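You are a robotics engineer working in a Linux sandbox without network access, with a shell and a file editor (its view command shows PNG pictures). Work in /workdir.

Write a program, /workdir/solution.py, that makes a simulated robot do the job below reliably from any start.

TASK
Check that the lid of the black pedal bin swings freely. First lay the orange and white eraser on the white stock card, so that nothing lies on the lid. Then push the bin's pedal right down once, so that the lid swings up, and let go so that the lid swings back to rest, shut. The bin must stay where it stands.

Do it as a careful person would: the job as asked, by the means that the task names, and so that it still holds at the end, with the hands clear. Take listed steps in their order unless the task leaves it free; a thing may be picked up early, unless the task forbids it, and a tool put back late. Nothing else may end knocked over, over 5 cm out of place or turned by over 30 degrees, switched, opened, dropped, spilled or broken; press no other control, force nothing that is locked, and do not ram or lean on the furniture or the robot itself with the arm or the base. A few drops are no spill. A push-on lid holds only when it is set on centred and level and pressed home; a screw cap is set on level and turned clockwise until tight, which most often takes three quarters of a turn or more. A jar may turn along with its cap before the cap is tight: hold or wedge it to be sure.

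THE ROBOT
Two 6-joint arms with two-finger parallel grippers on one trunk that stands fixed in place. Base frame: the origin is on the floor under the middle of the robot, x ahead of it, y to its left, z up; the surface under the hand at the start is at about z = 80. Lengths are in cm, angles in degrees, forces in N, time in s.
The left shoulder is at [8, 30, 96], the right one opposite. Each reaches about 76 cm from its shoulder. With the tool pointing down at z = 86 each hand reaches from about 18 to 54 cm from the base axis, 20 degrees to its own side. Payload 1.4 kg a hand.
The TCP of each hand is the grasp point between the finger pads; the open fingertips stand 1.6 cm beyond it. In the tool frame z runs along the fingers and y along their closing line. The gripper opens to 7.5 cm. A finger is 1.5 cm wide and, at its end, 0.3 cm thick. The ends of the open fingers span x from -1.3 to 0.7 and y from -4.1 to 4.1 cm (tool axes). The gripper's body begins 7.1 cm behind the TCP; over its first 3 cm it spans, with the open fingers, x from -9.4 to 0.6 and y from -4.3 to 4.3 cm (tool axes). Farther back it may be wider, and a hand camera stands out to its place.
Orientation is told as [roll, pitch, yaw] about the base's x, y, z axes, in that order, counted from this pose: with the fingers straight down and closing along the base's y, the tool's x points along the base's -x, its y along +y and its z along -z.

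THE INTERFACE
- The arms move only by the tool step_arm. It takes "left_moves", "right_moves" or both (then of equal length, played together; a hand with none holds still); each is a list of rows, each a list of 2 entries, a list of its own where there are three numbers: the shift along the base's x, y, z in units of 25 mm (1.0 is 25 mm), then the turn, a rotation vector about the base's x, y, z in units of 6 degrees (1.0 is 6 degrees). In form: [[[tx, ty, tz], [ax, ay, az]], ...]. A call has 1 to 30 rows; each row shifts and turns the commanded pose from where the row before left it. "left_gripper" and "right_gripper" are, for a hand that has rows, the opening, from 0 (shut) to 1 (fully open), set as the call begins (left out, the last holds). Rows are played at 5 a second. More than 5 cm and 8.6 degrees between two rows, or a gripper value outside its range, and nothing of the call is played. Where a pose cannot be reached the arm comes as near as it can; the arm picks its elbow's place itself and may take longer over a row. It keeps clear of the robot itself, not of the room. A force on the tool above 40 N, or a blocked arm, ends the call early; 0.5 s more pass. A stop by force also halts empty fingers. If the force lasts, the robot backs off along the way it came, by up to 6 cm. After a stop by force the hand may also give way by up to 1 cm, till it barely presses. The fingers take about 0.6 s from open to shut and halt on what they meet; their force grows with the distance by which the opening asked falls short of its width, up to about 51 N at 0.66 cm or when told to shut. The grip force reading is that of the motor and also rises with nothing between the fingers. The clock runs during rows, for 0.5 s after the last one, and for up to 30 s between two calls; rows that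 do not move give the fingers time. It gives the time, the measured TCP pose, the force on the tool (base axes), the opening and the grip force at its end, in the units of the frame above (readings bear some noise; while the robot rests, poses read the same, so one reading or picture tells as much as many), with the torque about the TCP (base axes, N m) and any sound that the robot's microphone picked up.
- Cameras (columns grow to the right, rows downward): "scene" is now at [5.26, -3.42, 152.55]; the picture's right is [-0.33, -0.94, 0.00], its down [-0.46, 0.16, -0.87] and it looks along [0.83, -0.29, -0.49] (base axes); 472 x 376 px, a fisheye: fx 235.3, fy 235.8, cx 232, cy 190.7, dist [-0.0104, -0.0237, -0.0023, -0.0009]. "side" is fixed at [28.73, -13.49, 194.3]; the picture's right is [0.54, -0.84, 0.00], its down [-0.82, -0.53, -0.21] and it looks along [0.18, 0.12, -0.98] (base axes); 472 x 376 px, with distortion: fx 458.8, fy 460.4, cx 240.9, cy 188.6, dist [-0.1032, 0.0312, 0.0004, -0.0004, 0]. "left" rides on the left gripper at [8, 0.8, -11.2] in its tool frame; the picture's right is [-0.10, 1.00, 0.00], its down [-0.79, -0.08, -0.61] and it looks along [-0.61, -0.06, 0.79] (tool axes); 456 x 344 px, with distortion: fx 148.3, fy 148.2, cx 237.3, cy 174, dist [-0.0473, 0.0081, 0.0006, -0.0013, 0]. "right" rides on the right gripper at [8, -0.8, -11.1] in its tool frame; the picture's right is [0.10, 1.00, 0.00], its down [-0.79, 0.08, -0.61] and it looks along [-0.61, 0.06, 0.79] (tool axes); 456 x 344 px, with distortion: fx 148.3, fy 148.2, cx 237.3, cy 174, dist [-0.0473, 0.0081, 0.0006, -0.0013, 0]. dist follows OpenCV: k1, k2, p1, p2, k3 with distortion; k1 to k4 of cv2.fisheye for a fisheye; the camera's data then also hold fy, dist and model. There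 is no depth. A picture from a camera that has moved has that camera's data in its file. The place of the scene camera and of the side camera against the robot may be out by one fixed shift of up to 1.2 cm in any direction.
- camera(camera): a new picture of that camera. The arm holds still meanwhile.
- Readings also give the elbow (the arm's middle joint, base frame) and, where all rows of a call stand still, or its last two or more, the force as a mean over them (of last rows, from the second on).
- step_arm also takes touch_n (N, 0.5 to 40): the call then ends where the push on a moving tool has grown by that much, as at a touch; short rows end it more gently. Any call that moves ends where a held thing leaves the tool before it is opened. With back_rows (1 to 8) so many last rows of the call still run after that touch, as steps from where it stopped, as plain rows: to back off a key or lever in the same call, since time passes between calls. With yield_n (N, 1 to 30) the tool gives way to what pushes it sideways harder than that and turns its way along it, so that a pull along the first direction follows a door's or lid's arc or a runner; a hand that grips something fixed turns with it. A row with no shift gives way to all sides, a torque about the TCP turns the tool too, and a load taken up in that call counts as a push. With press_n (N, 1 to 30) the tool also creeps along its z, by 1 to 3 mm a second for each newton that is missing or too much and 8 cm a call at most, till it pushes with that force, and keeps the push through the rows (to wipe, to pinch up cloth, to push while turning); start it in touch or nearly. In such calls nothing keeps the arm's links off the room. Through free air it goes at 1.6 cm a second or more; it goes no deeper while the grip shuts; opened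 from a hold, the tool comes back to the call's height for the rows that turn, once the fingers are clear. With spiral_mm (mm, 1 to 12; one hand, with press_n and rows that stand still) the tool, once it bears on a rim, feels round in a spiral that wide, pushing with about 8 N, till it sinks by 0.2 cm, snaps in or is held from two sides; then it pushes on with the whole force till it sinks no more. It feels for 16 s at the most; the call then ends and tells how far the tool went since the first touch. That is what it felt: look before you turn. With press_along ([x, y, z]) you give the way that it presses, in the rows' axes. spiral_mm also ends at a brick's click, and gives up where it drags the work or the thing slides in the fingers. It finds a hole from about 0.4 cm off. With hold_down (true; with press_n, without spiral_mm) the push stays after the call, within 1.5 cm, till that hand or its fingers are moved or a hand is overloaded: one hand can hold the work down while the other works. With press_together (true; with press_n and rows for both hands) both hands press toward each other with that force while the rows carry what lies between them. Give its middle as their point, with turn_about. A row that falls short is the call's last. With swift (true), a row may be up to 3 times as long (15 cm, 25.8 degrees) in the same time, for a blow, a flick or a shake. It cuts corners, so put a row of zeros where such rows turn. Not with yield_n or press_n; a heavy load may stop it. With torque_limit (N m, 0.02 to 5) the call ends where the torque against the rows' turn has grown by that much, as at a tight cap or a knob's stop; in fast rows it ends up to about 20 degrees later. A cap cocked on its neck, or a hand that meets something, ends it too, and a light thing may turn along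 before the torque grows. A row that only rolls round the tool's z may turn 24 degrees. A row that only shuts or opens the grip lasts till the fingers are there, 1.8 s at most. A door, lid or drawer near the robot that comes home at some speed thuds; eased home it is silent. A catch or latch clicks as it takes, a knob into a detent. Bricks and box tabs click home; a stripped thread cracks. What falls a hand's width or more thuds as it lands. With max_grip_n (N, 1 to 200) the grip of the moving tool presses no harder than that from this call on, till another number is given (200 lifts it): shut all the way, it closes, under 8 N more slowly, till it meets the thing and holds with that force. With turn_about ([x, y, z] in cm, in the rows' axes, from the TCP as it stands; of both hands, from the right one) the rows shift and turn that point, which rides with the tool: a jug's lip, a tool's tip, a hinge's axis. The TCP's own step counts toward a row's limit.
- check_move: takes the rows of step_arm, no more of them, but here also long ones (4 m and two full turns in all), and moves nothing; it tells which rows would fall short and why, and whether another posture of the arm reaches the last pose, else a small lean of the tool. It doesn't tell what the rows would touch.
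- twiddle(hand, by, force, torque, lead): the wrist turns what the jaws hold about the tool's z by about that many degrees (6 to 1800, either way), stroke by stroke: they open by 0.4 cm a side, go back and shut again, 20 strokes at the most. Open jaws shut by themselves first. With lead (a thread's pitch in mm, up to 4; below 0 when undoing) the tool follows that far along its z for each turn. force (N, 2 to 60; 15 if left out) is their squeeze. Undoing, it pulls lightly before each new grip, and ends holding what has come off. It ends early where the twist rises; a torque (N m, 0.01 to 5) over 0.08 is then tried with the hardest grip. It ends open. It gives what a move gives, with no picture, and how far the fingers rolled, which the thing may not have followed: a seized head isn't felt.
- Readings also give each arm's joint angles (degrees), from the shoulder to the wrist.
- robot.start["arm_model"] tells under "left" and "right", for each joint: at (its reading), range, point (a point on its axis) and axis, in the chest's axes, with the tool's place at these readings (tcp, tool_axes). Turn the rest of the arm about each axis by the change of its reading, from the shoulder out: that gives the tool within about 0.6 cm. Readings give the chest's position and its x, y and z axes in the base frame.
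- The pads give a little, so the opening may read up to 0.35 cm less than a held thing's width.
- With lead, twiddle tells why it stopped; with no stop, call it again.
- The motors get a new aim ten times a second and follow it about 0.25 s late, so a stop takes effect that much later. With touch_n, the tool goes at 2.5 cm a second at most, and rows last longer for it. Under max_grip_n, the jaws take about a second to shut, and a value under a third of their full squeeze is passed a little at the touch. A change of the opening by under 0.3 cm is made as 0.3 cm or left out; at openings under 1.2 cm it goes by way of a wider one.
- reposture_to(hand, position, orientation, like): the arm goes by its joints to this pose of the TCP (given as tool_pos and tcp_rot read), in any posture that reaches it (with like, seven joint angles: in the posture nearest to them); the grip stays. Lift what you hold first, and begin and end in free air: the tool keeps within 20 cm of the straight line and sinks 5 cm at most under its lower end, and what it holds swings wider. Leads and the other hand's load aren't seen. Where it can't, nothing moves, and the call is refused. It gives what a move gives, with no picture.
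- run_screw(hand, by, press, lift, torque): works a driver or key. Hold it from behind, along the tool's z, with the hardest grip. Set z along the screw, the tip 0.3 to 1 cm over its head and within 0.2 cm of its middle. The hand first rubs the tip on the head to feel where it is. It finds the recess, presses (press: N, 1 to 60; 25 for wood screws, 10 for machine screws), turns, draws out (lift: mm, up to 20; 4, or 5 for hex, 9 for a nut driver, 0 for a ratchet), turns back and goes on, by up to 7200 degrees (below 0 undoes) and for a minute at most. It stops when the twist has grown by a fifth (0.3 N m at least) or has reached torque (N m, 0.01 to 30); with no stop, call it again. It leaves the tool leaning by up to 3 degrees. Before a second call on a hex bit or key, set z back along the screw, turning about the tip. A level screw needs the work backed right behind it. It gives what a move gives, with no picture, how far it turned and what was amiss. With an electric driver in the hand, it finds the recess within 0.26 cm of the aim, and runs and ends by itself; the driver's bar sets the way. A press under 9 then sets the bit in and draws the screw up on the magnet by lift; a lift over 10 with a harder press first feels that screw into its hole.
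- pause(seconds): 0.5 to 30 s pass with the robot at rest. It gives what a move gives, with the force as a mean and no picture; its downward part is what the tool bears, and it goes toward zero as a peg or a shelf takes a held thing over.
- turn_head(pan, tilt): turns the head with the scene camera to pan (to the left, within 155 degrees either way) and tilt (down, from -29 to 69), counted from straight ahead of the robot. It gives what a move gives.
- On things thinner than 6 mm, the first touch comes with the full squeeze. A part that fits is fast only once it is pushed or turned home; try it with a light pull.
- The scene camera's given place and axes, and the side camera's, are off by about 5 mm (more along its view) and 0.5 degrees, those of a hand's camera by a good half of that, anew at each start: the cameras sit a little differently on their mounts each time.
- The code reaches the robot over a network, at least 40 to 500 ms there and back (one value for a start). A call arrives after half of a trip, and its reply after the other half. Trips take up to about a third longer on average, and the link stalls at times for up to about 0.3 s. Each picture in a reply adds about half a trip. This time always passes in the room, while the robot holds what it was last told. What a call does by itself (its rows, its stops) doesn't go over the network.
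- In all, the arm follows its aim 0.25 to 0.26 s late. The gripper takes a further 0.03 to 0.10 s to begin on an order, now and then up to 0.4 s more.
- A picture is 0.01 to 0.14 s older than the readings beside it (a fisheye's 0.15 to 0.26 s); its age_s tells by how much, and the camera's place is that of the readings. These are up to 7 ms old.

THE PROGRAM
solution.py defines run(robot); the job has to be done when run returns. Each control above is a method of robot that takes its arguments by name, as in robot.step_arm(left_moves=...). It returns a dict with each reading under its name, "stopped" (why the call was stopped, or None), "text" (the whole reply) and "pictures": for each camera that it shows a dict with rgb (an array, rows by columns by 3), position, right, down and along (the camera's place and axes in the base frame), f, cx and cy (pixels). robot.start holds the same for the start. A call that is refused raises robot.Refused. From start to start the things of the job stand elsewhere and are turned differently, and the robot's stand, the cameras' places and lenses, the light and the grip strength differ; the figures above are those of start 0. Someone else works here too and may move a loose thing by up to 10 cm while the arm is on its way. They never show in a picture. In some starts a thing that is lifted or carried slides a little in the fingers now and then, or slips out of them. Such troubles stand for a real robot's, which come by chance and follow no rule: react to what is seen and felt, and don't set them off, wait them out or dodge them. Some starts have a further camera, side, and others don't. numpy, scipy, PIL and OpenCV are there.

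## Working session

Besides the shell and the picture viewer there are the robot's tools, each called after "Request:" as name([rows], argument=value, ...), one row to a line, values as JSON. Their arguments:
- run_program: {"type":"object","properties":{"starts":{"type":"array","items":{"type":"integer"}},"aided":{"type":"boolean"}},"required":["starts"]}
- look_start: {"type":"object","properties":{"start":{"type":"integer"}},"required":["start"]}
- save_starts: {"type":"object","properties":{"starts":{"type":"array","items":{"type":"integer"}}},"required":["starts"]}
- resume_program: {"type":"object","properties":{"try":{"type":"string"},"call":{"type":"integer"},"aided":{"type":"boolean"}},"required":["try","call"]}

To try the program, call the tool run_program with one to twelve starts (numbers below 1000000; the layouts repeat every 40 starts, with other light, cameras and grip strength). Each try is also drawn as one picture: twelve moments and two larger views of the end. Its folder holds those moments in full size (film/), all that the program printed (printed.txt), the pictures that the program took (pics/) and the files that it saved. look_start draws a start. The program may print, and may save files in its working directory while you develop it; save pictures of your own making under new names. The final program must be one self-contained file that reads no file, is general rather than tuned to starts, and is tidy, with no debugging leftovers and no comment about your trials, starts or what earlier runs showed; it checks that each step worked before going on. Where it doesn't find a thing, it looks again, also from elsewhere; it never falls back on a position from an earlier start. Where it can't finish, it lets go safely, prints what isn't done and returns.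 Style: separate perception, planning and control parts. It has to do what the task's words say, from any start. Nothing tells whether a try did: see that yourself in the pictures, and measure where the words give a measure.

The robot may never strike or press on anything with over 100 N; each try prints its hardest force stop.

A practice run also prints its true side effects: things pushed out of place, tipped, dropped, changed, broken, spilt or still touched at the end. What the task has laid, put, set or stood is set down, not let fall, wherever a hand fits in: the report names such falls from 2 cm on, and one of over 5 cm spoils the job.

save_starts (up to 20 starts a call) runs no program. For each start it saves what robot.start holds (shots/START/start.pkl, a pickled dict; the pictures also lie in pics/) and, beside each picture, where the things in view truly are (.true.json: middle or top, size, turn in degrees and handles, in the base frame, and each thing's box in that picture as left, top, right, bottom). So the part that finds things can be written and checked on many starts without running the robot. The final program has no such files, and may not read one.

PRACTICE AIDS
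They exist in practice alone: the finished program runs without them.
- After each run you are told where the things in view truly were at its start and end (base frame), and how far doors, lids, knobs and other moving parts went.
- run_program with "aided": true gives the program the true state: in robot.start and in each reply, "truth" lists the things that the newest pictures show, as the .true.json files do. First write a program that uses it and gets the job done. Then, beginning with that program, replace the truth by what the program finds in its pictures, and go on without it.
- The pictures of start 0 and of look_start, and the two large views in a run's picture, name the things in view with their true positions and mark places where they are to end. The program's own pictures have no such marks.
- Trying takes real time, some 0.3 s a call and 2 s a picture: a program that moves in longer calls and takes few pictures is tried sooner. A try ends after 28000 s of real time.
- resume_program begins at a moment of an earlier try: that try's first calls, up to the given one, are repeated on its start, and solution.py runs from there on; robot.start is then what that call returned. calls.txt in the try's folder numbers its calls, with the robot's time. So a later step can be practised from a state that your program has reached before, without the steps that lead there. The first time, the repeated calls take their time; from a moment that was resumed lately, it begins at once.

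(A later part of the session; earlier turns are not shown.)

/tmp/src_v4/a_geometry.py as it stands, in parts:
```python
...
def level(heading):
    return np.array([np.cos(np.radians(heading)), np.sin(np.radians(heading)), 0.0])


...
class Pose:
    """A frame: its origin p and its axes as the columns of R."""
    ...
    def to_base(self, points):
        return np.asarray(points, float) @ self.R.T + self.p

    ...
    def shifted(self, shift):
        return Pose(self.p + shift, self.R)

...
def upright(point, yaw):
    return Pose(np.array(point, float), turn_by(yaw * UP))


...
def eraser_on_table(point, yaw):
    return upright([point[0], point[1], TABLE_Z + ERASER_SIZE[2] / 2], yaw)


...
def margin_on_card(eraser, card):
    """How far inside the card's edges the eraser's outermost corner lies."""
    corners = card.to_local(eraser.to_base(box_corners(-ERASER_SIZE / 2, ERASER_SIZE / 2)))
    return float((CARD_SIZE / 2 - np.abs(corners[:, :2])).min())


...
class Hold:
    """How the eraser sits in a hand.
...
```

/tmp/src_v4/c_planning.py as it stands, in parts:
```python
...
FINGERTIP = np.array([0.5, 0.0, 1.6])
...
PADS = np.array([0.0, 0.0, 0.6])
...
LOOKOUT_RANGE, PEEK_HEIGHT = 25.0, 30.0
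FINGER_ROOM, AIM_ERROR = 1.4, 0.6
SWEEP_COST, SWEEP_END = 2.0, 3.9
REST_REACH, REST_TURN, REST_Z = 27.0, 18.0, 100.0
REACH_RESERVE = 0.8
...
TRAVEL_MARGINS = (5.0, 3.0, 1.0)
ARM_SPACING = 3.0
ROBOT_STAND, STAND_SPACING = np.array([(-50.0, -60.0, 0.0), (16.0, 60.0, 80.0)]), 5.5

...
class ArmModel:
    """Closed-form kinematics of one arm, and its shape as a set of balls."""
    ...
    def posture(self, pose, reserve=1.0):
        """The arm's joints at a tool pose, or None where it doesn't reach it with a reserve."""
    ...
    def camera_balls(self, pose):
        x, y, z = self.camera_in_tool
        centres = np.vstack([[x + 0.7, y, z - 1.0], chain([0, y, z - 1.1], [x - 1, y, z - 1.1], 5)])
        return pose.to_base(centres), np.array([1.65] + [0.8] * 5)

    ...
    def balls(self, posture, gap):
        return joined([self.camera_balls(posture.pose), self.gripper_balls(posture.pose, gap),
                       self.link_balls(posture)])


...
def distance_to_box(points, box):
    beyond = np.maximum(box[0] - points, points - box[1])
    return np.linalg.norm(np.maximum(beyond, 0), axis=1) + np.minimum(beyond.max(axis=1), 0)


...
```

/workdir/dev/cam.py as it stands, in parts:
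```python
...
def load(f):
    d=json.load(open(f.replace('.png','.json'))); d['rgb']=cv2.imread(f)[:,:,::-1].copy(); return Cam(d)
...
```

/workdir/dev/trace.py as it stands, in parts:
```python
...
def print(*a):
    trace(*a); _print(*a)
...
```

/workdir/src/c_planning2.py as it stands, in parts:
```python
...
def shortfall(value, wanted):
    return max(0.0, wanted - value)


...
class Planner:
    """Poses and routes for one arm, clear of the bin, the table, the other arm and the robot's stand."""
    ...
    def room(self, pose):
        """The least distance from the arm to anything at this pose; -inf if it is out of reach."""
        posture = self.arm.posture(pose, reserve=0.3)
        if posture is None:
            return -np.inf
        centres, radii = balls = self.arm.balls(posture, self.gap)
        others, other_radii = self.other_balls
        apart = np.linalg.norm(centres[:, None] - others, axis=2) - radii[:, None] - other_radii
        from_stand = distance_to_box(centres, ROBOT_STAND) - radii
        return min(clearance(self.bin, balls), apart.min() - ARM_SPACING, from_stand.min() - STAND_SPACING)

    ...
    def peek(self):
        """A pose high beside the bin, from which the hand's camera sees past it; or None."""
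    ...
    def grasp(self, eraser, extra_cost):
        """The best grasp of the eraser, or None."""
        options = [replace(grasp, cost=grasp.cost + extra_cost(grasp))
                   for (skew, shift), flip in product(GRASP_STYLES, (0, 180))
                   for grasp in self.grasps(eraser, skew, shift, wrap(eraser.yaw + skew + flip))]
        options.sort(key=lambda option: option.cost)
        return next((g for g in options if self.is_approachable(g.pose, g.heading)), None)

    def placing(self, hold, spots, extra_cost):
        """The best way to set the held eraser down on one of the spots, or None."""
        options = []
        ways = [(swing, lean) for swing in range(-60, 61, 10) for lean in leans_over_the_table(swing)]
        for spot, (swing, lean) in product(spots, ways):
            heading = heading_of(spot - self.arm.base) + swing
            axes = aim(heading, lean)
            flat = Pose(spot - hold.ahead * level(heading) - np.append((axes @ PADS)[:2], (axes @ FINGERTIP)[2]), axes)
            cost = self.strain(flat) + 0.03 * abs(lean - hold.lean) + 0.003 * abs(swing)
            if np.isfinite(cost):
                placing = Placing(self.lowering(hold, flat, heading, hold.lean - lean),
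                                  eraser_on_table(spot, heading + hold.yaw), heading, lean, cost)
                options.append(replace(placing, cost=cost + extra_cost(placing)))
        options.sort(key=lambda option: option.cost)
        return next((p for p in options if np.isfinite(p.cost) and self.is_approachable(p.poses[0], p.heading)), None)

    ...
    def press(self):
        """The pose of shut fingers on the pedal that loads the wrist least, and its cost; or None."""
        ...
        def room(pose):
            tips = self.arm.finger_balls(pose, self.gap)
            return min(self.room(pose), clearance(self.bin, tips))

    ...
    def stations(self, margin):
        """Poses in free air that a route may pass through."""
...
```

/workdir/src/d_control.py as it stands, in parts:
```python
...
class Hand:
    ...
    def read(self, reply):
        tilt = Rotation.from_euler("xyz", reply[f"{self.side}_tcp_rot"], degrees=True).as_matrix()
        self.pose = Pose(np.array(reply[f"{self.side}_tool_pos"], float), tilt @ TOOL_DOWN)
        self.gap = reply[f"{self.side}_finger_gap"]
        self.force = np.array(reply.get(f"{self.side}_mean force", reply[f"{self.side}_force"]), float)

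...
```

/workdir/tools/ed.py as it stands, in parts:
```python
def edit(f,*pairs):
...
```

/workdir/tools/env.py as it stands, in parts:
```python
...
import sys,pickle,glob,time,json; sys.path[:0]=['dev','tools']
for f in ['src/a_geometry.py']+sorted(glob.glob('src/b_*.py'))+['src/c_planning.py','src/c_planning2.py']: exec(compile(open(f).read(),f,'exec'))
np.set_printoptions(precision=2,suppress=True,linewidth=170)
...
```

```bash
cd /workdir; python3 - <<'E'
exec(open('tools/ed.py').read())
edit('src/c_planning.py','(16.0, 60.0, 80.0)]), 5.5','(16.0, 60.0, 80.0)]), 7.2')
edit('src/c_planning.py','FINGER_ROOM, AIM_ERROR = 1.4, 0.6\n','FINGER_ROOM, AIM_ERROR = 1.4, 0.6\nLANDING_SKID = 0.35\n')
edit('src/c_planning2.py','''            flat = Pose(spot - hold.ahead * level(heading) - np.append((axes @ PADS)[:2], (axes @ FINGERTIP)[2]), axes)
''','''            pads = spot - (hold.ahead + LANDING_SKID) * level(heading)
            flat = Pose(pads - np.append((axes @ PADS)[:2], (axes @ FINGERTIP)[2]), axes)
''')
E
cat > tools/p5.py <<'E'
exec(open('tools/env.py').read())
st=pickle.load(open('shots/0/start.pkl','rb')); A={k:ArmModel(st,k) for k in('left','right')}
rest={k:A[k].balls(A[k].posture(A[k].rest),7.5) for k in A}
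B=upright([50,-10,80],180)
for x,y in ((29,18),(31,18),(32.6,18.5),(31,8),(32.7,2.3),(30,25),(36,23)):
    out=[]
    for sp in (5.5,7.2):
        STAND_SPACING=sp
        for k,o in(('left','right'),('right','left')):
            P=Planner(A[k],B,rest[o]); card=upright([x,y,80],20)
            def cost(p):
                m=margin_on_card(p.eraser,card); return 0.8*shortfall(m,1.6)+0.2*np.linalg.norm((p.eraser.p-card.p)[:2]) if m>0.3 else np.inf
            p=P.placing(Hold(k,83,1.6,0),card.to_base([[a,0,0] for a in(-2.2,0,2.2)]),cost)
            g=P.grasp(eraser_on_table([x,y],10),lambda g:0)
            out.append(f"{k[0]} "+(f"h{p.heading:.0f} l{p.lean} c{p.cost:.1f}" if p else 'none')+(f" g{g.cost:.1f}" if g else ' gnone'))
    print(x,y,' | '.join(out))
for k,o in(('left','right'),('right','left')):
    for b in ((50,-5),(50,-15),(50,-10)):
        P=Planner(A[k],upright([*b,80],180),rest[o],0); r=P.press(); print(k,b,r and (round(r[0],1),round(P.room(r[1].shifted(-7*r[1].R[:,2])),1)),end='; ')
    print(P.room(A[k].rest))
E
python3 tools/p5.py
```

```text
29 18 l h2 l30 c1.7 g0.3 | r h34 l30 c1.7 g0.7 | l h2 l24 c1.9 g0.3 | r h34 l24 c1.9 g0.7
31 18 l h4 l30 c1.7 g0.3 | r h42 l36 c1.5 g1.0 | l h4 l24 c1.9 g0.3 | r h42 l30 c1.7 g1.0
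32.6 18.5 l h7 l30 c1.7 g0.2 | r h41 l36 c1.5 g0.6 | l h7 l24 c1.9 g0.2 | r h41 l30 c1.6 g0.6
31 8 l h-1 l24 c1.9 g0.5 | r h47 l36 c1.6 g0.5 | l h-1 l24 c1.9 g0.5 | r h47 l30 c1.8 g0.5
32.7 2.3 l h-6 l24 c2.0 g1.1 | r h40 l36 c1.4 g0.3 | l h-6 l24 c2.0 g1.1 | r h40 l30 c1.6 g0.3
30 25 l h-2 l30 c1.6 g0.2 | r h46 l36 c1.6 g2.0 | l h-2 l24 c1.8 g0.3 | r h66 l42 c1.9 g3.2
36 23 l h-3 l36 c1.5 g0.1 | r h40 l42 c1.3 g1.3 | l h-3 l30 c1.6 g0.1 | r h40 l42 c1.3 g1.3
left (50, -5) (np.float64(7.9), np.float64(4.3)); left (50, -15) (np.float64(8.2), np.float64(3.3)); left (50, -10) (np.float64(7.8), np.float64(4.3)); 4.3
right (50, -5) (np.float64(8.2), np.float64(4.3)); right (50, -15) (np.float64(8.8), np.float64(4.3)); right (50, -10) (np.float64(8.5), 4.1); 4.3
```

```bash
cd /workdir; python3 - <<'E'
exec(open('tools/ed.py').read())
edit('src/c_planning2.py','''        from_stand = distance_to_box(centres, ROBOT_STAND) - radii
''','''        camera, camera_radii = self.arm.camera_balls(pose)
        from_stand = distance_to_box(camera, ROBOT_STAND) - camera_radii
''')
E
python3 tools/p5.py | tail -3; cat > tools/p6.py <<'E'
exec(open('tools/env.py').read())
st=pickle.load(open('shots/0/start.pkl','rb')); A={k:ArmModel(st,k) for k in('left','right')}
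rest={k:A[k].balls(A[k].posture(A[k].rest),7.5) for k in A}
for b in ((50,-15),(55,-10),(60,-5)):
  for k,o in(('left','right'),('right','left')):
    P=Planner(A[k],upright([*b,80],180),rest[o]); pk=P.peek()
    print(b,k,'peek',pk and pk.p,'stations',[len(list(P.stations(m))) for m in TRAVEL_MARGINS])
E
python3 tools/p6.py; tools/build.sh dev
```

```text
36 23 l h-3 l36 c1.5 g0.1 | r h40 l42 c1.3 g1.3 | l h-3 l30 c1.6 g0.1 | r h40 l42 c1.3 g1.3
left (50, -5) (np.float64(7.9), 4.6); left (50, -15) (np.float64(8.2), np.float64(3.3)); left (50, -10) (np.float64(7.8), 4.6); 11.5
right (50, -5) (np.float64(8.2), 4.6); right (50, -15) (np.float64(8.8), 4.8); right (50, -10) (np.float64(8.5), 4.1); 11.5
(50, -15) left peek [ 44.   9. 110.] stations [47, 48, 52]
(50, -15) right peek [ 44. -39. 110.] stations [30, 35, 40]
(55, -10) left peek [ 49.  14. 110.] stations [48, 49, 52]
(55, -10) right peek [ 49. -34. 110.] stations [39, 41, 46]
(60, -5) left peek [ 54.  19. 110.] stations [50, 50, 52]
(60, -5) right peek [ 54. -29. 110.] stations [48, 48, 48]
```

Request:
run_program(starts=[90,122,100,101,102,104,105,106,107,109,133,134], aided=true)

```text
start 90: the program ran to its end; ended at 162 s after 86 calls; force stops 0; side effects: none; picture: runs/026_start90/film.png
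truly, at the start (base frame, cm): eraser middle [49.9, -11.1, 119.5], turned -36.0 degrees; stock card middle [32.6, 18.5, 80.0], turned -160.0 degrees; pedal middle [36.5, -10.0, 83.9], turned to -0.0 degrees (shut 0.0, open 6.0); sponge middle [58.0, 33.0, 81.6]; rubber stamp middle [58.0, -38.0, 83.9], turned -90.0 degrees; pedal bin middle [50.0, -10.0, 97.2], turned -90.0 degrees; spray bottle middle [57.5, 48.0, 93.5], turned -70.0 degrees; ink pad middle [67.0, -29.0, 80.8], turned -90.0 degrees; spray bottle trigger middle [56.2, 51.4, 102.5], turned to -0.0 degrees (shut 0.0, open 20.0); pedal bin lid middle [49.9, -10.0, 116.3], turned to -0.0 degrees (shut 0.0, open 94.0); microfibre cloth middle [76.2, 37.7, 81.9], its own corners [[80.3, 48.1, 80.3], [85.8, 35.3, 80.3], [68.9, 30.5, 80.3], [76.5, 43.3, 84.5]], 32% lying open; label roll middle [78.0, -29.0, 83.1], turned -90.0 degrees; price card middle [75.3, 15.0, 84.4], turned -90.0 degrees; print key middle [66.2, -61.6, 85.2], slid to -0.0 (shut 0.0, open 0.3); label station lid middle [76.0, -53.5, 88.5], turned to -0.0 degrees (shut 0.0, open 105.0); price card middle [80.3, 15.0, 84.4], turned -90.0 degrees
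truly, at the end (base frame, cm): eraser middle [32.8, 19.3, 80.7], turned 8.0 degrees; stock card middle [32.8, 18.8, 80.0], turned -160.0 degrees; pedal middle [36.5, -10.0, 83.9], turned to -0.0 degrees (shut 0.0, open 6.0); spray bottle middle [57.5, 48.0, 93.5], turned -70.0 degrees; rubber stamp middle [58.0, -38.0, 83.9], turned -90.0 degrees; sponge middle [58.0, 33.0, 81.6]; pedal bin middle [50.0, -10.0, 97.2], turned -90.0 degrees; pedal bin lid middle [49.9, -10.0, 116.3], turned to -0.0 degrees (shut 0.0, open 94.0); ink pad middle [67.0, -29.0, 80.8], turned -90.0 degrees; print key middle [66.2, -61.6, 85.2], slid to -0.0 (shut 0.0, open 0.3)
truly, parts that move: pedal turns from 0 (shut) to 6 (open) degrees: -0 at the start, -0 to 6.5 on the way, -0 at the end; spray bottle trigger turns from 0 (shut) to 20 (open) degrees: -0 at the start, -0 to -0 on the way, -0 at the end; pedal bin lid turns from 0 (shut) to 94 (open) degrees: -0 at the start, -0 to 46.1 on the way, -0 at the end; print key slides from 0 (shut) to 3 (open) mm: -0 at the start, -0 to -0 on the way, -0 at the end; label station lid turns from 0 (shut) to 105 (open) degrees: -0 at the start, -0 to -0 on the way, -0 at the end; clear key slides from 0 (shut) to 3 (open) mm: -0 at the start, -0 to -0 on the way, -0 at the end
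Done: the eraser lies on the card, and the lid swung up and fell shut again.

start 122: the program ran to its end; ended at 158 s after 85 calls; force stops 0; side effects: none; picture: runs/026_start122/film.png
truly, at the start (base frame, cm): eraser middle [51.7, -17.8, 119.4], turned 1.0 degrees; stock card middle [32.7, 2.3, 80.0], turned -180.0 degrees; pedal middle [36.5, -15.0, 83.9], turned to -0.0 degrees (shut 0.0, open 6.0); sponge middle [58.0, 28.0, 81.6]; spray bottle middle [57.5, 43.0, 93.5], turned -70.0 degrees; pedal bin middle [50.0, -15.0, 97.2], turned -90.0 degrees; spray bottle trigger middle [56.2, 46.4, 102.5], turned to -0.0 degrees (shut 0.0, open 20.0); rubber stamp middle [58.0, -43.0, 83.9], turned -90.0 degrees; ink pad middle [67.0, -34.0, 80.8], turned -90.0 degrees; microfibre cloth middle [76.2, 32.7, 81.9], its own corners [[80.3, 43.1, 80.3], [85.8, 30.3, 80.3], [68.9, 25.5, 80.3], [76.5, 38.3, 84.5]], 32% lying open; pedal bin lid middle [49.9, -15.0, 116.3], turned to -0.0 degrees (shut 0.0, open 94.0); price card middle [75.3, 10.0, 84.4], turned -90.0 degrees
truly, at the end (base frame, cm): eraser middle [32.6, 2.0, 80.7], turned 17.0 degrees; stock card middle [32.8, 2.0, 80.0], turned 180.0 degrees; pedal middle [36.5, -15.0, 83.9], turned to -0.0 degrees (shut 0.0, open 6.0); spray bottle trigger middle [56.2, 46.4, 102.5], turned to -0.0 degrees (shut 0.0, open 20.0); spray bottle middle [57.5, 43.0, 93.5], turned -70.0 degrees; rubber stamp middle [58.0, -43.0, 83.9], turned -90.0 degrees; pedal bin middle [50.0, -15.0, 97.2], turned -90.0 degrees; sponge middle [58.0, 28.0, 81.6]; pedal bin lid middle [49.9, -15.0, 116.3], turned to -0.0 degrees (shut 0.0, open 94.0); ink pad middle [67.0, -34.0, 80.8], turned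 -90.0 degrees
truly, parts that move: pedal turns from 0 (shut) to 6 (open) degrees: -0 at the start, -0 to 6.5 on the way, -0 at the end; spray bottle trigger turns from 0 (shut) to 20 (open) degrees: -0 at the start, -0 to -0 on the way, -0 at the end; pedal bin lid turns from 0 (shut) to 94 (open) degrees: -0 at the start, -0 to 68.2 on the way, -0 at the end
Done: the eraser lies on the card, and the lid swung up and fell shut again.

start 100: the program ran to its end; ended at 178 s after 88 calls; force stops 0; side effects: none; picture: runs/026_start100/film.png
truly, at the start (base frame, cm): eraser middle [51.6, -5.6, 119.3], turned 109.0 degrees; stock card middle [48.9, 16.0, 80.0], turned -23.0 degrees; pedal middle [41.5, -5.0, 83.9], turned to -0.0 degrees (shut 0.0, open 6.0); rubber stamp middle [63.0, -33.0, 83.9], turned -90.0 degrees; sponge middle [63.0, 38.0, 81.6]; pedal bin middle [55.0, -5.0, 97.2], turned -90.0 degrees; spray bottle middle [62.5, 53.0, 93.5], turned -70.0 degrees; ink pad middle [72.0, -24.0, 80.8], turned -90.0 degrees; pedal bin lid middle [54.9, -5.0, 116.3], turned to -0.0 degrees (shut 0.0, open 94.0); print key middle [71.2, -56.6, 85.2], slid to -0.0 (shut 0.0, open 0.3); price card middle [80.3, 20.0, 84.4], turned -90.0 degrees; clear key middle [71.2, -59.8, 85.2], slid to -0.0 (shut 0.0, open 0.3); microfibre cloth middle [81.2, 42.7, 81.9], its own corners [[85.3, 53.1, 80.3], [90.8, 40.3, 80.3], [73.9, 35.5, 80.3], [81.5, 48.3, 84.5]], 32% lying open; label roll middle [83.0, -24.0, 83.1], turned -90.0 degrees; power slider middle [70.1, -62.9, 85.6], slid to 0.0 (shut 0.0, open 1.6)
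truly, at the end (base frame, cm): eraser middle [49.4, 15.9, 80.7], turned 161.0 degrees; stock card middle [48.9, 16.1, 80.0], turned -23.0 degrees; pedal middle [41.5, -5.0, 83.9], turned to -0.0 degrees (shut 0.0, open 6.0); spray bottle middle [62.5, 53.0, 93.5], turned -70.0 degrees; sponge middle [63.0, 38.0, 81.6]; rubber stamp middle [63.0, -33.0, 83.9], turned -90.0 degrees; pedal bin middle [55.0, -5.0, 97.2], turned -90.0 degrees; pedal bin lid middle [54.9, -5.0, 116.3], turned to -0.0 degrees (shut 0.0, open 94.0)
truly, parts that move: pedal turns from 0 (shut) to 6 (open) degrees: -0 at the start, -0 to 6.5 on the way, -0 at the end; pedal bin lid turns from 0 (shut) to 94 (open) degrees: -0 at the start, -0 to 37.3 on the way, -0 at the end; print key slides from 0 (shut) to 3 (open) mm: -0 at the start, -0 to -0 on the way, -0 at the end; clear key slides from 0 (shut) to 3 (open) mm: -0 at the start, -0 to -0 on the way, -0 at the end; power slider slides from 0 (shut) to 16 (open) mm: 0 at the start, 0 to 0 on the way, 0 at the end
Done: the eraser lies on the card, and the lid swung up and fell shut again.

start 101: the program ran to its end; ended at 152 s after 89 calls; force stops 0; side effects: none; picture: runs/026_start101/film.png
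truly, at the start (base frame, cm): eraser middle [57.8, -11.4, 119.4], turned 153.0 degrees; stock card middle [59.1, 11.8, 80.0], turned -61.0 degrees; pedal middle [46.5, -10.0, 83.9], turned to -0.0 degrees (shut 0.0, open 6.0); pedal bin middle [60.0, -10.0, 97.2], turned -90.0 degrees; sponge middle [68.0, 33.0, 81.6]; rubber stamp middle [68.0, -38.0, 83.9], turned -90.0 degrees; spray bottle middle [67.5, 48.0, 93.5], turned -70.0 degrees; ink pad middle [77.0, -29.0, 80.8], turned -90.0 degrees; spray bottle trigger middle [66.2, 51.4, 102.5], turned to -0.0 degrees (shut 0.0, open 20.0); pedal bin lid middle [59.9, -10.0, 116.3], turned to -0.0 degrees (shut 0.0, open 94.0)
truly, at the end (base frame, cm): eraser middle [60.2, 12.9, 80.7], turned 147.0 degrees; stock card middle [59.5, 12.4, 80.0], turned -62.0 degrees; pedal middle [46.5, -10.0, 83.9], turned to -0.0 degrees (shut 0.0, open 6.0); spray bottle trigger middle [66.2, 51.4, 102.5], turned to -0.0 degrees (shut 0.0, open 20.0); spray bottle middle [67.5, 48.0, 93.5], turned -70.0 degrees; rubber stamp middle [68.0, -38.0, 83.9], turned -90.0 degrees; sponge middle [68.0, 33.0, 81.6]; pedal bin middle [60.0, -10.0, 97.2], turned -90.0 degrees; pedal bin lid middle [59.9, -10.0, 116.3], turned to -0.0 degrees (shut 0.0, open 94.0)
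truly, parts that move: pedal turns from 0 (shut) to 6 (open) degrees: -0 at the start, -0 to 6.5 on the way, -0 at the end; spray bottle trigger turns from 0 (shut) to 20 (open) degrees: -0 at the start, -0 to -0 on the way, -0 at the end; pedal bin lid turns from 0 (shut) to 94 (open) degrees: -0 at the start, -0 to 38.7 on the way, -0 at the end
Done: the eraser lies on the card, and the lid swung up and fell shut again.

start 102: the program ran to its end; ended at 192 s after 114 calls; force stops 0; side effects: none; picture: runs/026_start102/film.png
truly, at the start (base frame, cm): eraser middle [60.5, -2.3, 119.4], turned -17.0 degrees; stock card middle [48.9, 18.4, 80.0], turned -138.0 degrees; pedal middle [46.5, -5.0, 83.9], turned to -0.0 degrees (shut 0.0, open 6.0); rubber stamp middle [68.0, -33.0, 83.9], turned -90.0 degrees; sponge middle [68.0, 38.0, 81.6]; pedal bin middle [60.0, -5.0, 97.2], turned -90.0 degrees; spray bottle middle [67.5, 53.0, 93.5], turned -70.0 degrees; ink pad middle [77.0, -24.0, 80.8], turned -90.0 degrees; spray bottle trigger middle [66.2, 56.4, 102.5], turned to -0.0 degrees (shut 0.0, open 20.0); pedal bin lid middle [59.9, -5.0, 116.3], turned to -0.0 degrees (shut 0.0, open 94.0)
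truly, at the end (base frame, cm): eraser middle [49.1, 18.1, 80.7], turned 7.0 degrees; stock card middle [48.9, 18.4, 80.0], turned -138.0 degrees; pedal middle [46.5, -5.0, 83.9], turned to -0.0 degrees (shut 0.0, open 6.0); spray bottle trigger middle [66.2, 56.4, 102.5], turned to -0.0 degrees (shut 0.0, open 20.0); spray bottle middle [67.5, 53.0, 93.5], turned -70.0 degrees; sponge middle [68.0, 38.0, 81.6]; rubber stamp middle [68.0, -33.0, 83.9], turned -90.0 degrees
truly, parts that move: pedal turns from 0 (shut) to 6 (open) degrees: -0 at the start, -0 to 6.5 on the way, -0 at the end; spray bottle trigger turns from 0 (shut) to 20 (open) degrees: -0 at the start, -0 to -0 on the way, -0 at the end; pedal bin lid turns from 0 (shut) to 94 (open) degrees: -0 at the start, -0 to 30.6 on the way, -0 at the end
Trying again: the left arm stopped: stopped in row 6 (left hand): the held thing left the tool; the commanded pose is now the measured one.
Done: the eraser lies on the card, and the lid swung up and fell shut again.

start 104: the program ran to its end; ended at 133 s after 81 calls; force stops 0; side effects: none; picture: runs/026_start104/film.png
truly, at the start (base frame, cm): eraser middle [49.0, -2.4, 119.4], turned 92.0 degrees; stock card middle [38.0, 14.5, 80.0], turned -147.0 degrees; pedal middle [36.5, -5.0, 83.9], turned to -0.0 degrees (shut 0.0, open 6.0); rubber stamp middle [58.0, -33.0, 83.9], turned -90.0 degrees; sponge middle [58.0, 38.0, 81.6]; pedal bin middle [50.0, -5.0, 97.2], turned -90.0 degrees; ink pad middle [67.0, -24.0, 80.8], turned -90.0 degrees; spray bottle middle [57.5, 53.0, 93.5], turned -70.0 degrees; price card middle [75.3, 20.0, 84.4], turned -90.0 degrees; print key middle [66.2, -56.6, 85.2], slid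 to -0.0 (shut 0.0, open 0.3); pedal bin lid middle [49.9, -5.0, 116.3], turned to -0.0 degrees (shut 0.0, open 94.0); microfibre cloth middle [76.2, 42.7, 81.9], its own corners [[80.3, 53.1, 80.3], [85.8, 40.3, 80.3], [68.9, 35.5, 80.3], [76.5, 48.3, 84.5]], 32% lying open; label roll middle [78.0, -24.0, 83.1], turned -90.0 degrees; clear key middle [66.2, -59.8, 85.2], slid to -0.0 (shut 0.0, open 0.3); label station lid middle [76.0, -48.5, 88.5], turned to -0.0 degrees (shut 0.0, open 105.0); power slider middle [65.1, -62.9, 85.6], slid to 0.0 (shut 0.0, open 1.6)
truly, at the end (base frame, cm): eraser middle [35.4, 13.8, 80.7], turned -174.0 degrees; stock card middle [38.0, 14.9, 80.0], turned -146.0 degrees; pedal middle [36.5, -5.0, 83.9], turned to -0.0 degrees (shut 0.0, open 6.0); spray bottle middle [57.5, 53.0, 93.5], turned -70.0 degrees; rubber stamp middle [58.0, -33.0, 83.9], turned -90.0 degrees; sponge middle [58.0, 38.0, 81.6]; pedal bin middle [50.0, -5.0, 97.2], turned -90.0 degrees; ink pad middle [67.0, -24.0, 80.8], turned -90.0 degrees; pedal bin lid middle [49.9, -5.0, 116.3], turned to -0.0 degrees (shut 0.0, open 94.0); print key middle [66.2, -56.6, 85.2], slid to -0.0 (shut 0.0, open 0.3); clear key middle [66.2, -59.8, 85.2], slid to -0.0 (shut 0.0, open 0.3); measuring jug middle [58.0, -71.0, 87.2], turned 10.0 degrees; power slider middle [65.1, -62.9, 85.6], slid to 0.0 (shut 0.0, open 1.6)
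truly, parts that move: pedal turns from 0 (shut) to 6 (open) degrees: -0 at the start, -0 to 6.5 on the way, -0 at the end; print key slides from 0 (shut) to 3 (open) mm: -0 at the start, -0 to -0 on the way, -0 at the end; pedal bin lid turns from 0 (shut) to 94 (open) degrees: -0 at the start, -0 to 33.6 on the way, -0 at the end; clear key slides from 0 (shut) to 3 (open) mm: -0 at the start, -0 to -0 on the way, -0 at the end; label station lid turns from 0 (shut) to 105 (open) degrees: -0 at the start, -0 to -0 on the way, -0 at the end; power slider slides from 0 (shut) to 16 (open) mm: 0 at the start, 0 to 0 on the way, 0 at the end; spray bottle trigger turns from 0 (shut) to 20 (open) degrees: -0 at the start, -0 to -0 on the way, -0 at the end
Done: the eraser lies on the card, and the lid swung up and fell shut again.

start 105: the program ran to its end; ended at 155 s after 86 calls; force stops 0; side effects: none; picture: runs/026_start105/film.png
truly, at the start (base frame, cm): eraser middle [52.0, -12.3, 119.4], turned 164.0 degrees; stock card middle [50.3, 12.9, 80.0], turned 107.0 degrees; pedal middle [36.5, -10.0, 83.9], turned to -0.0 degrees (shut 0.0, open 6.0); sponge middle [58.0, 33.0, 81.6]; rubber stamp middle [58.0, -38.0, 83.9], turned -90.0 degrees; pedal bin middle [50.0, -10.0, 97.2], turned -90.0 degrees; spray bottle middle [57.5, 48.0, 93.5], turned -70.0 degrees; ink pad middle [67.0, -29.0, 80.8], turned -90.0 degrees; spray bottle trigger middle [56.2, 51.4, 102.5], turned to -0.0 degrees (shut 0.0, open 20.0); pedal bin lid middle [49.9, -10.0, 116.3], turned to -0.0 degrees (shut 0.0, open 94.0); microfibre cloth middle [76.2, 37.7, 81.9], its own corners [[80.3, 48.1, 80.3], [85.8, 35.3, 80.3], [68.9, 30.5, 80.3],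 [76.5, 43.3, 84.5]], 32% lying open; label roll middle [78.0, -29.0, 83.1], turned -90.0 degrees; price card middle [75.3, 15.0, 84.4], turned -90.0 degrees; print key middle [66.2, -61.6, 85.2], slid to -0.0 (shut 0.0, open 0.3); label station lid middle [76.0, -53.5, 88.5], turned to -0.0 degrees (shut 0.0, open 105.0); price card middle [80.3, 15.0, 84.4], turned -90.0 degrees
truly, at the end (base frame, cm): eraser middle [49.6, 15.1, 80.7], turned -153.0 degrees; stock card middle [50.3, 12.9, 80.0], turned 107.0 degrees; pedal middle [36.5, -10.0, 83.9], turned to -0.0 degrees (shut 0.0, open 6.0); spray bottle trigger middle [56.2, 51.4, 102.5], turned to -0.0 degrees (shut 0.0, open 20.0); spray bottle middle [57.5, 48.0, 93.5], turned -70.0 degrees; rubber stamp middle [58.0, -38.0, 83.9], turned -90.0 degrees; sponge middle [58.0, 33.0, 81.6]; pedal bin middle [50.0, -10.0, 97.2], turned -90.0 degrees; pedal bin lid middle [49.9, -10.0, 116.3], turned to -0.0 degrees (shut 0.0, open 94.0); ink pad middle [67.0, -29.0, 80.8], turned -90.0 degrees; print key middle [66.2, -61.6, 85.2], slid to -0.0 (shut 0.0, open 0.3)
truly, parts that move: pedal turns from 0 (shut) to 6 (open) degrees: -0 at the start, -0 to 6.5 on the way, -0 at the end; spray bottle trigger turns from 0 (shut) to 20 (open) degrees: -0 at the start, -0 to -0 on the way, -0 at the end; pedal bin lid turns from 0 (shut) to 94 (open) degrees: -0 at the start, -0 to 30.9 on the way, -0 at the end; print key slides from 0 (shut) to 3 (open) mm: -0 at the start, -0 to -0 on the way, -0 at the end; label station lid turns from 0 (shut) to 105 (open) degrees: -0 at the start, -0 to -0 on the way, -0 at the end; clear key slides from 0 (shut) to 3 (open) mm: -0 at the start, -0 to -0 on the way, -0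 at the end
Done: the eraser lies on the card, and the lid swung up and fell shut again.

start 106: the program ran to its end; ended at 233 s after 123 calls; force stops 0; side effects: none; picture: runs/026_start106/film.png
truly, at the start (base frame, cm): eraser middle [56.3, -4.1, 119.5], turned 13.0 degrees; stock card middle [58.1, 22.2, 80.0], turned 104.0 degrees; pedal middle [41.5, -5.0, 83.9], turned to -0.0 degrees (shut 0.0, open 6.0); rubber stamp middle [63.0, -33.0, 83.9], turned -90.0 degrees; sponge middle [63.0, 38.0, 81.6]; pedal bin middle [55.0, -5.0, 97.2], turned -90.0 degrees; ink pad middle [72.0, -24.0, 80.8], turned -90.0 degrees; spray bottle middle [62.5, 53.0, 93.5], turned -70.0 degrees; spray bottle trigger middle [61.2, 56.4, 102.5], turned to -0.0 degrees (shut 0.0, open 20.0); pedal bin lid middle [54.9, -5.0, 116.3], turned to -0.0 degrees (shut 0.0, open 94.0); print key middle [71.2, -56.6, 85.2], slid to -0.0 (shut 0.0, open 0.3); price card middle [80.3, 20.0, 84.4], turned -90.0 degrees; clear key middle [71.2, -59.8, 85.2], slid to -0.0 (shut 0.0, open 0.3); microfibre cloth middle [81.2, 42.7, 81.9], its own corners [[85.3, 53.1, 80.3], [90.8, 40.3, 80.3], [73.9, 35.5, 80.3], [81.5, 48.3, 84.5]], 32% lying open; label roll middle [83.0, -24.0, 83.1], turned -90.0 degrees; power slider middle [70.1, -62.9, 85.6], slid to 0.0 (shut 0.0, open 1.6)
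truly, at the end (base frame, cm): eraser middle [57.5, 22.4, 80.7], turned -52.0 degrees; stock card middle [57.7, 21.9, 80.0], turned 104.0 degrees; pedal middle [41.5, -5.0, 83.9], turned to -0.0 degrees (shut 0.0, open 6.0); spray bottle trigger middle [61.2, 56.4, 102.5], turned to -0.0 degrees (shut 0.0, open 20.0); spray bottle middle [62.5, 53.0, 93.5], turned -70.0 degrees; rubber stamp middle [63.0, -33.0, 83.9], turned -90.0 degrees; sponge middle [63.0, 38.0, 81.6]; pedal bin middle [55.0, -5.0, 97.2], turned -90.0 degrees; pedal bin lid middle [54.9, -5.0, 116.3], turned to -0.0 degrees (shut 0.0, open 94.0)
truly, parts that move: pedal turns from 0 (shut) to 6 (open) degrees: -0 at the start, -0 to 6.5 on the way, -0 at the end; spray bottle trigger turns from 0 (shut) to 20 (open) degrees: -0 at the start, -0 to -0 on the way, -0 at the end; pedal bin lid turns from 0 (shut) to 94 (open) degrees: -0 at the start, -0 to 34.8 on the way, -0 at the end; print key slides from 0 (shut) to 3 (open) mm: -0 at the start, -0 to -0 on the way, -0 at the end; clear key slides from 0 (shut) to 3 (open) mm: -0 at the start, -0 to -0 on the way, -0 at the end; power slider slides from 0 (shut) to 16 (open) mm: 0 at the start, 0 to 0 on the way, 0 at the end
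Done: the eraser lies on the card, and the lid swung up and fell shut again.

start 107: the program ran to its end; ended at 136 s after 85 calls; force stops 0; side effects: none; picture: runs/026_start107/film.png
truly, at the start (base frame, cm): eraser middle [54.9, -12.4, 119.4], turned 122.0 degrees; stock card middle [38.7, 7.5, 80.0], turned 66.0 degrees; pedal middle [41.5, -15.0, 83.9], turned to -0.0 degrees (shut 0.0, open 6.0); sponge middle [63.0, 28.0, 81.6]; spray bottle middle [62.5, 43.0, 93.5], turned -70.0 degrees; pedal bin middle [55.0, -15.0, 97.2], turned -90.0 degrees; spray bottle trigger middle [61.2, 46.4, 102.5], turned to -0.0 degrees (shut 0.0, open 20.0); rubber stamp middle [63.0, -43.0, 83.9], turned -90.0 degrees; pedal bin lid middle [54.9, -15.0, 116.3], turned to -0.0 degrees (shut 0.0, open 94.0); ink pad middle [72.0, -34.0, 80.8], turned -90.0 degrees; microfibre cloth middle [81.2, 32.7, 81.9], its own corners [[85.3, 43.1, 80.3], [90.8, 30.3, 80.3], [73.9, 25.5, 80.3], [81.5, 38.3, 84.5]], 32% lying open
truly, at the end (base frame, cm): eraser middle [38.9, 8.2, 80.7], turned 158.0 degrees; stock card middle [38.9, 7.6, 80.0], turned 67.0 degrees; pedal middle [41.5, -15.0, 83.9], turned to -0.0 degrees (shut 0.0, open 6.0); spray bottle trigger middle [61.2, 46.4, 102.5], turned to -0.0 degrees (shut 0.0, open 20.0); spray bottle middle [62.5, 43.0, 93.5], turned -70.0 degrees; pedal bin middle [55.0, -15.0, 97.2], turned -90.0 degrees; rubber stamp middle [63.0, -43.0, 83.9], turned -90.0 degrees; pedal bin lid middle [54.9, -15.0, 116.3], turned to -0.0 degrees (shut 0.0, open 94.0); sponge middle [63.0, 28.0, 81.6]; ink pad middle [72.0, -34.0, 80.8], turned -90.0 degrees
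truly, parts that move: pedal turns from 0 (shut) to 6 (open) degrees: -0 at the start, -0 to 6.5 on the way, -0 at the end; spray bottle trigger turns from 0 (shut) to 20 (open) degrees: -0 at the start, -0 to -0 on the way, -0 at the end; pedal bin lid turns from 0 (shut) to 94 (open) degrees: -0 at the start, -0 to 34.1 on the way, -0 at the end
Done: the eraser lies on the card, and the lid swung up and fell shut again.

start 109: the program ran to its end; ended at 170 s after 89 calls; force stops 0; side effects: none; picture: runs/026_start109/film.png
truly, at the start (base frame, cm): eraser middle [54.3, -9.1, 119.5], turned -130.0 degrees; stock card middle [48.8, 10.8, 80.0], turned -87.0 degrees; pedal middle [41.5, -10.0, 83.9], turned to -0.0 degrees (shut 0.0, open 6.0); sponge middle [63.0, 33.0, 81.6]; pedal bin middle [55.0, -10.0, 97.2], turned -90.0 degrees; rubber stamp middle [63.0, -38.0, 83.9], turned -90.0 degrees; spray bottle middle [62.5, 48.0, 93.5], turned -70.0 degrees; ink pad middle [72.0, -29.0, 80.8], turned -90.0 degrees; spray bottle trigger middle [61.2, 51.4, 102.5], turned to -0.0 degrees (shut 0.0, open 20.0); pedal bin lid middle [54.9, -10.0, 116.3], turned to -0.0 degrees (shut 0.0, open 94.0); microfibre cloth middle [81.2, 37.7, 81.9], its own corners [[85.3, 48.1, 80.3], [90.8, 35.3, 80.3], [73.9, 30.5, 80.3], [81.5, 43.3, 84.5]], 32% lying open; price card middle [80.3, 15.0, 84.4], turned -90.0 degrees; label roll middle [83.0, -29.0, 83.1], turned -90.0 degrees; print key middle [71.2, -61.6, 85.2], slid to -0.0 (shut 0.0, open 0.3)
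truly, at the end (base frame, cm): eraser middle [49.2, 10.3, 80.7], turned -155.0 degrees; stock card middle [48.8, 10.9, 80.0], turned -87.0 degrees; pedal middle [41.5, -10.0, 83.9], turned to -0.0 degrees (shut 0.0, open 6.0); spray bottle trigger middle [61.2, 51.4, 102.5], turned to -0.0 degrees (shut 0.0, open 20.0); spray bottle middle [62.5, 48.0, 93.5], turned -70.0 degrees; rubber stamp middle [63.0, -38.0, 83.9], turned -90.0 degrees; sponge middle [63.0, 33.0, 81.6]; pedal bin middle [55.0, -10.0, 97.2], turned -90.0 degrees; pedal bin lid middle [54.9, -10.0, 116.3], turned to -0.0 degrees (shut 0.0, open 94.0); ink pad middle [72.0, -29.0, 80.8], turned -90.0 degrees
truly, parts that move: pedal turns from 0 (shut) to 6 (open) degrees: -0 at the start, -0 to 6.5 on the way, -0 at the end; spray bottle trigger turns from 0 (shut) to 20 (open) degrees: -0 at the start, -0 to -0 on the way, -0 at the end; pedal bin lid turns from 0 (shut) to 94 (open) degrees: -0 at the start, -0 to 39.9 on the way, -0 at the end; print key slides from 0 (shut) to 3 (open) mm: -0 at the start, -0 to -0 on the way, -0 at the end
Done: the eraser lies on the card, and the lid swung up and fell shut again.

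start 133: the program ran to its end; ended at 192 s after 113 calls; force stops 0; side effects: none; picture: runs/026_start133/film.png
truly, at the start (base frame, cm): eraser middle [63.9, -16.2, 119.3], turned 89.0 degrees; stock card middle [52.3, 9.7, 80.0], turned -130.0 degrees; pedal middle [46.5, -15.0, 83.9], turned to -0.0 degrees (shut 0.0, open 6.0); pedal bin middle [60.0, -15.0, 97.2], turned -90.0 degrees; sponge middle [68.0, 28.0, 81.6]; spray bottle middle [67.5, 43.0, 93.5], turned -70.0 degrees; rubber stamp middle [68.0, -43.0, 83.9], turned -90.0 degrees; spray bottle trigger middle [66.2, 46.4, 102.5], turned to -0.0 degrees (shut 0.0, open 20.0); ink pad middle [77.0, -34.0, 80.8], turned -90.0 degrees; pedal bin lid middle [59.9, -15.0, 116.3], turned to -0.0 degrees (shut 0.0, open 94.0)
truly, at the end (base frame, cm): eraser middle [52.7, 10.0, 80.7], turned 41.0 degrees; stock card middle [52.2, 9.6, 80.0], turned -130.0 degrees; pedal middle [46.5, -15.0, 83.9], turned to -0.0 degrees (shut 0.0, open 6.0); spray bottle trigger middle [66.2, 46.4, 102.5], turned to -0.0 degrees (shut 0.0, open 20.0); spray bottle middle [67.5, 43.0, 93.5], turned -70.0 degrees; pedal bin middle [60.0, -15.0, 97.2], turned -90.0 degrees; pedal bin lid middle [59.9, -15.0, 116.3], turned to -0.0 degrees (shut 0.0, open 94.0); rubber stamp middle [68.0, -43.0, 83.9], turned -90.0 degrees; sponge middle [68.0, 28.0, 81.6]
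truly, parts that move: pedal turns from 0 (shut) to 6 (open) degrees: -0 at the start, -0 to 6.5 on the way, -0 at the end; spray bottle trigger turns from 0 (shut) to 20 (open) degrees: -0 at the start, -0 to -0 on the way, -0 at the end; pedal bin lid turns from 0 (shut) to 94 (open) degrees: -0 at the start, -0 to 26.5 on the way, -0 at the end
Done: the eraser lies on the card, and the lid swung up and fell shut again.

start 134: the program ran to its end; ended at 269 s after 165 calls; force stops 0; side effects: none; picture: runs/026_start134/film.png
truly, at the start (base frame, cm): eraser middle [61.4, -10.2, 119.5], turned 14.0 degrees; stock card middle [62.2, 10.9, 80.0], turned 66.0 degrees; pedal middle [46.5, -10.0, 83.9], turned to -0.0 degrees (shut 0.0, open 6.0); pedal bin middle [60.0, -10.0, 97.2], turned -90.0 degrees; sponge middle [68.0, 33.0, 81.6]; rubber stamp middle [68.0, -38.0, 83.9], turned -90.0 degrees; spray bottle middle [67.5, 48.0, 93.5], turned -70.0 degrees; ink pad middle [77.0, -29.0, 80.8], turned -90.0 degrees; spray bottle trigger middle [66.2, 51.4, 102.5], turned to -0.0 degrees (shut 0.0, open 20.0); pedal bin lid middle [59.9, -10.0, 116.3], turned to -0.0 degrees (shut 0.0, open 94.0)
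truly, at the end (base frame, cm): eraser middle [62.4, 10.3, 80.7], turned -20.0 degrees; stock card middle [62.9, 9.9, 80.0], turned 66.0 degrees; pedal middle [46.5, -10.0, 83.9], turned to -0.0 degrees (shut 0.0, open 6.0); spray bottle trigger middle [66.2, 51.4, 102.5], turned to -0.0 degrees (shut 0.0, open 20.0); spray bottle middle [67.5, 48.0, 93.5], turned -70.0 degrees; rubber stamp middle [68.0, -38.0, 83.9], turned -90.0 degrees; sponge middle [68.0, 33.0, 81.6]; pedal bin middle [60.0, -10.0, 97.2], turned -90.0 degrees; pedal bin lid middle [59.9, -10.0, 116.3], turned to -0.0 degrees (shut 0.0, open 94.0)
truly, parts that move: pedal turns from 0 (shut) to 6 (open) degrees: -0 at the start, -0 to 6.5 on the way, -0 at the end; spray bottle trigger turns from 0 (shut) to 20 (open) degrees: -0 at the start, -0 to -0 on the way, -0 at the end; pedal bin lid turns from 0 (shut) to 94 (open) degrees: -0 at the start, -0 to 28.8 on the way, -0 at the end
Done: the eraser lies on the card, and the lid swung up and fell shut again.
```

```bash
cd /workdir && cat tools/build.sh && tools/build.sh final && wc -l solution.py && awk 'length>120' solution.py | wc -l && grep -n -i -E "trace|truth|pickle|open\(|NO_SIDE|debug|start [0-9]|trial" solution.py | head -20
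```

```text
#!/bin/bash
# build.sh true|dev|final
cd /workdir
case $1 in
 true) cat src/a_geometry.py dev/true_eyes.py src/c_planning.py src/c_planning2.py src/d_control.py src/e_job.py dev/trace.py;;
 dev) cat src/a_geometry.py src/b_*.py src/c_planning.py src/c_planning2.py src/d_control.py src/e_job.py dev/trace.py;;
 final) cat src/a_geometry.py src/b_*.py src/c_planning.py src/c_planning2.py src/d_control.py src/e_job.py;;
esac > solution.py
python3 -c "import runpy; runpy.run_path('solution.py')"
1693 solution.py
0
```

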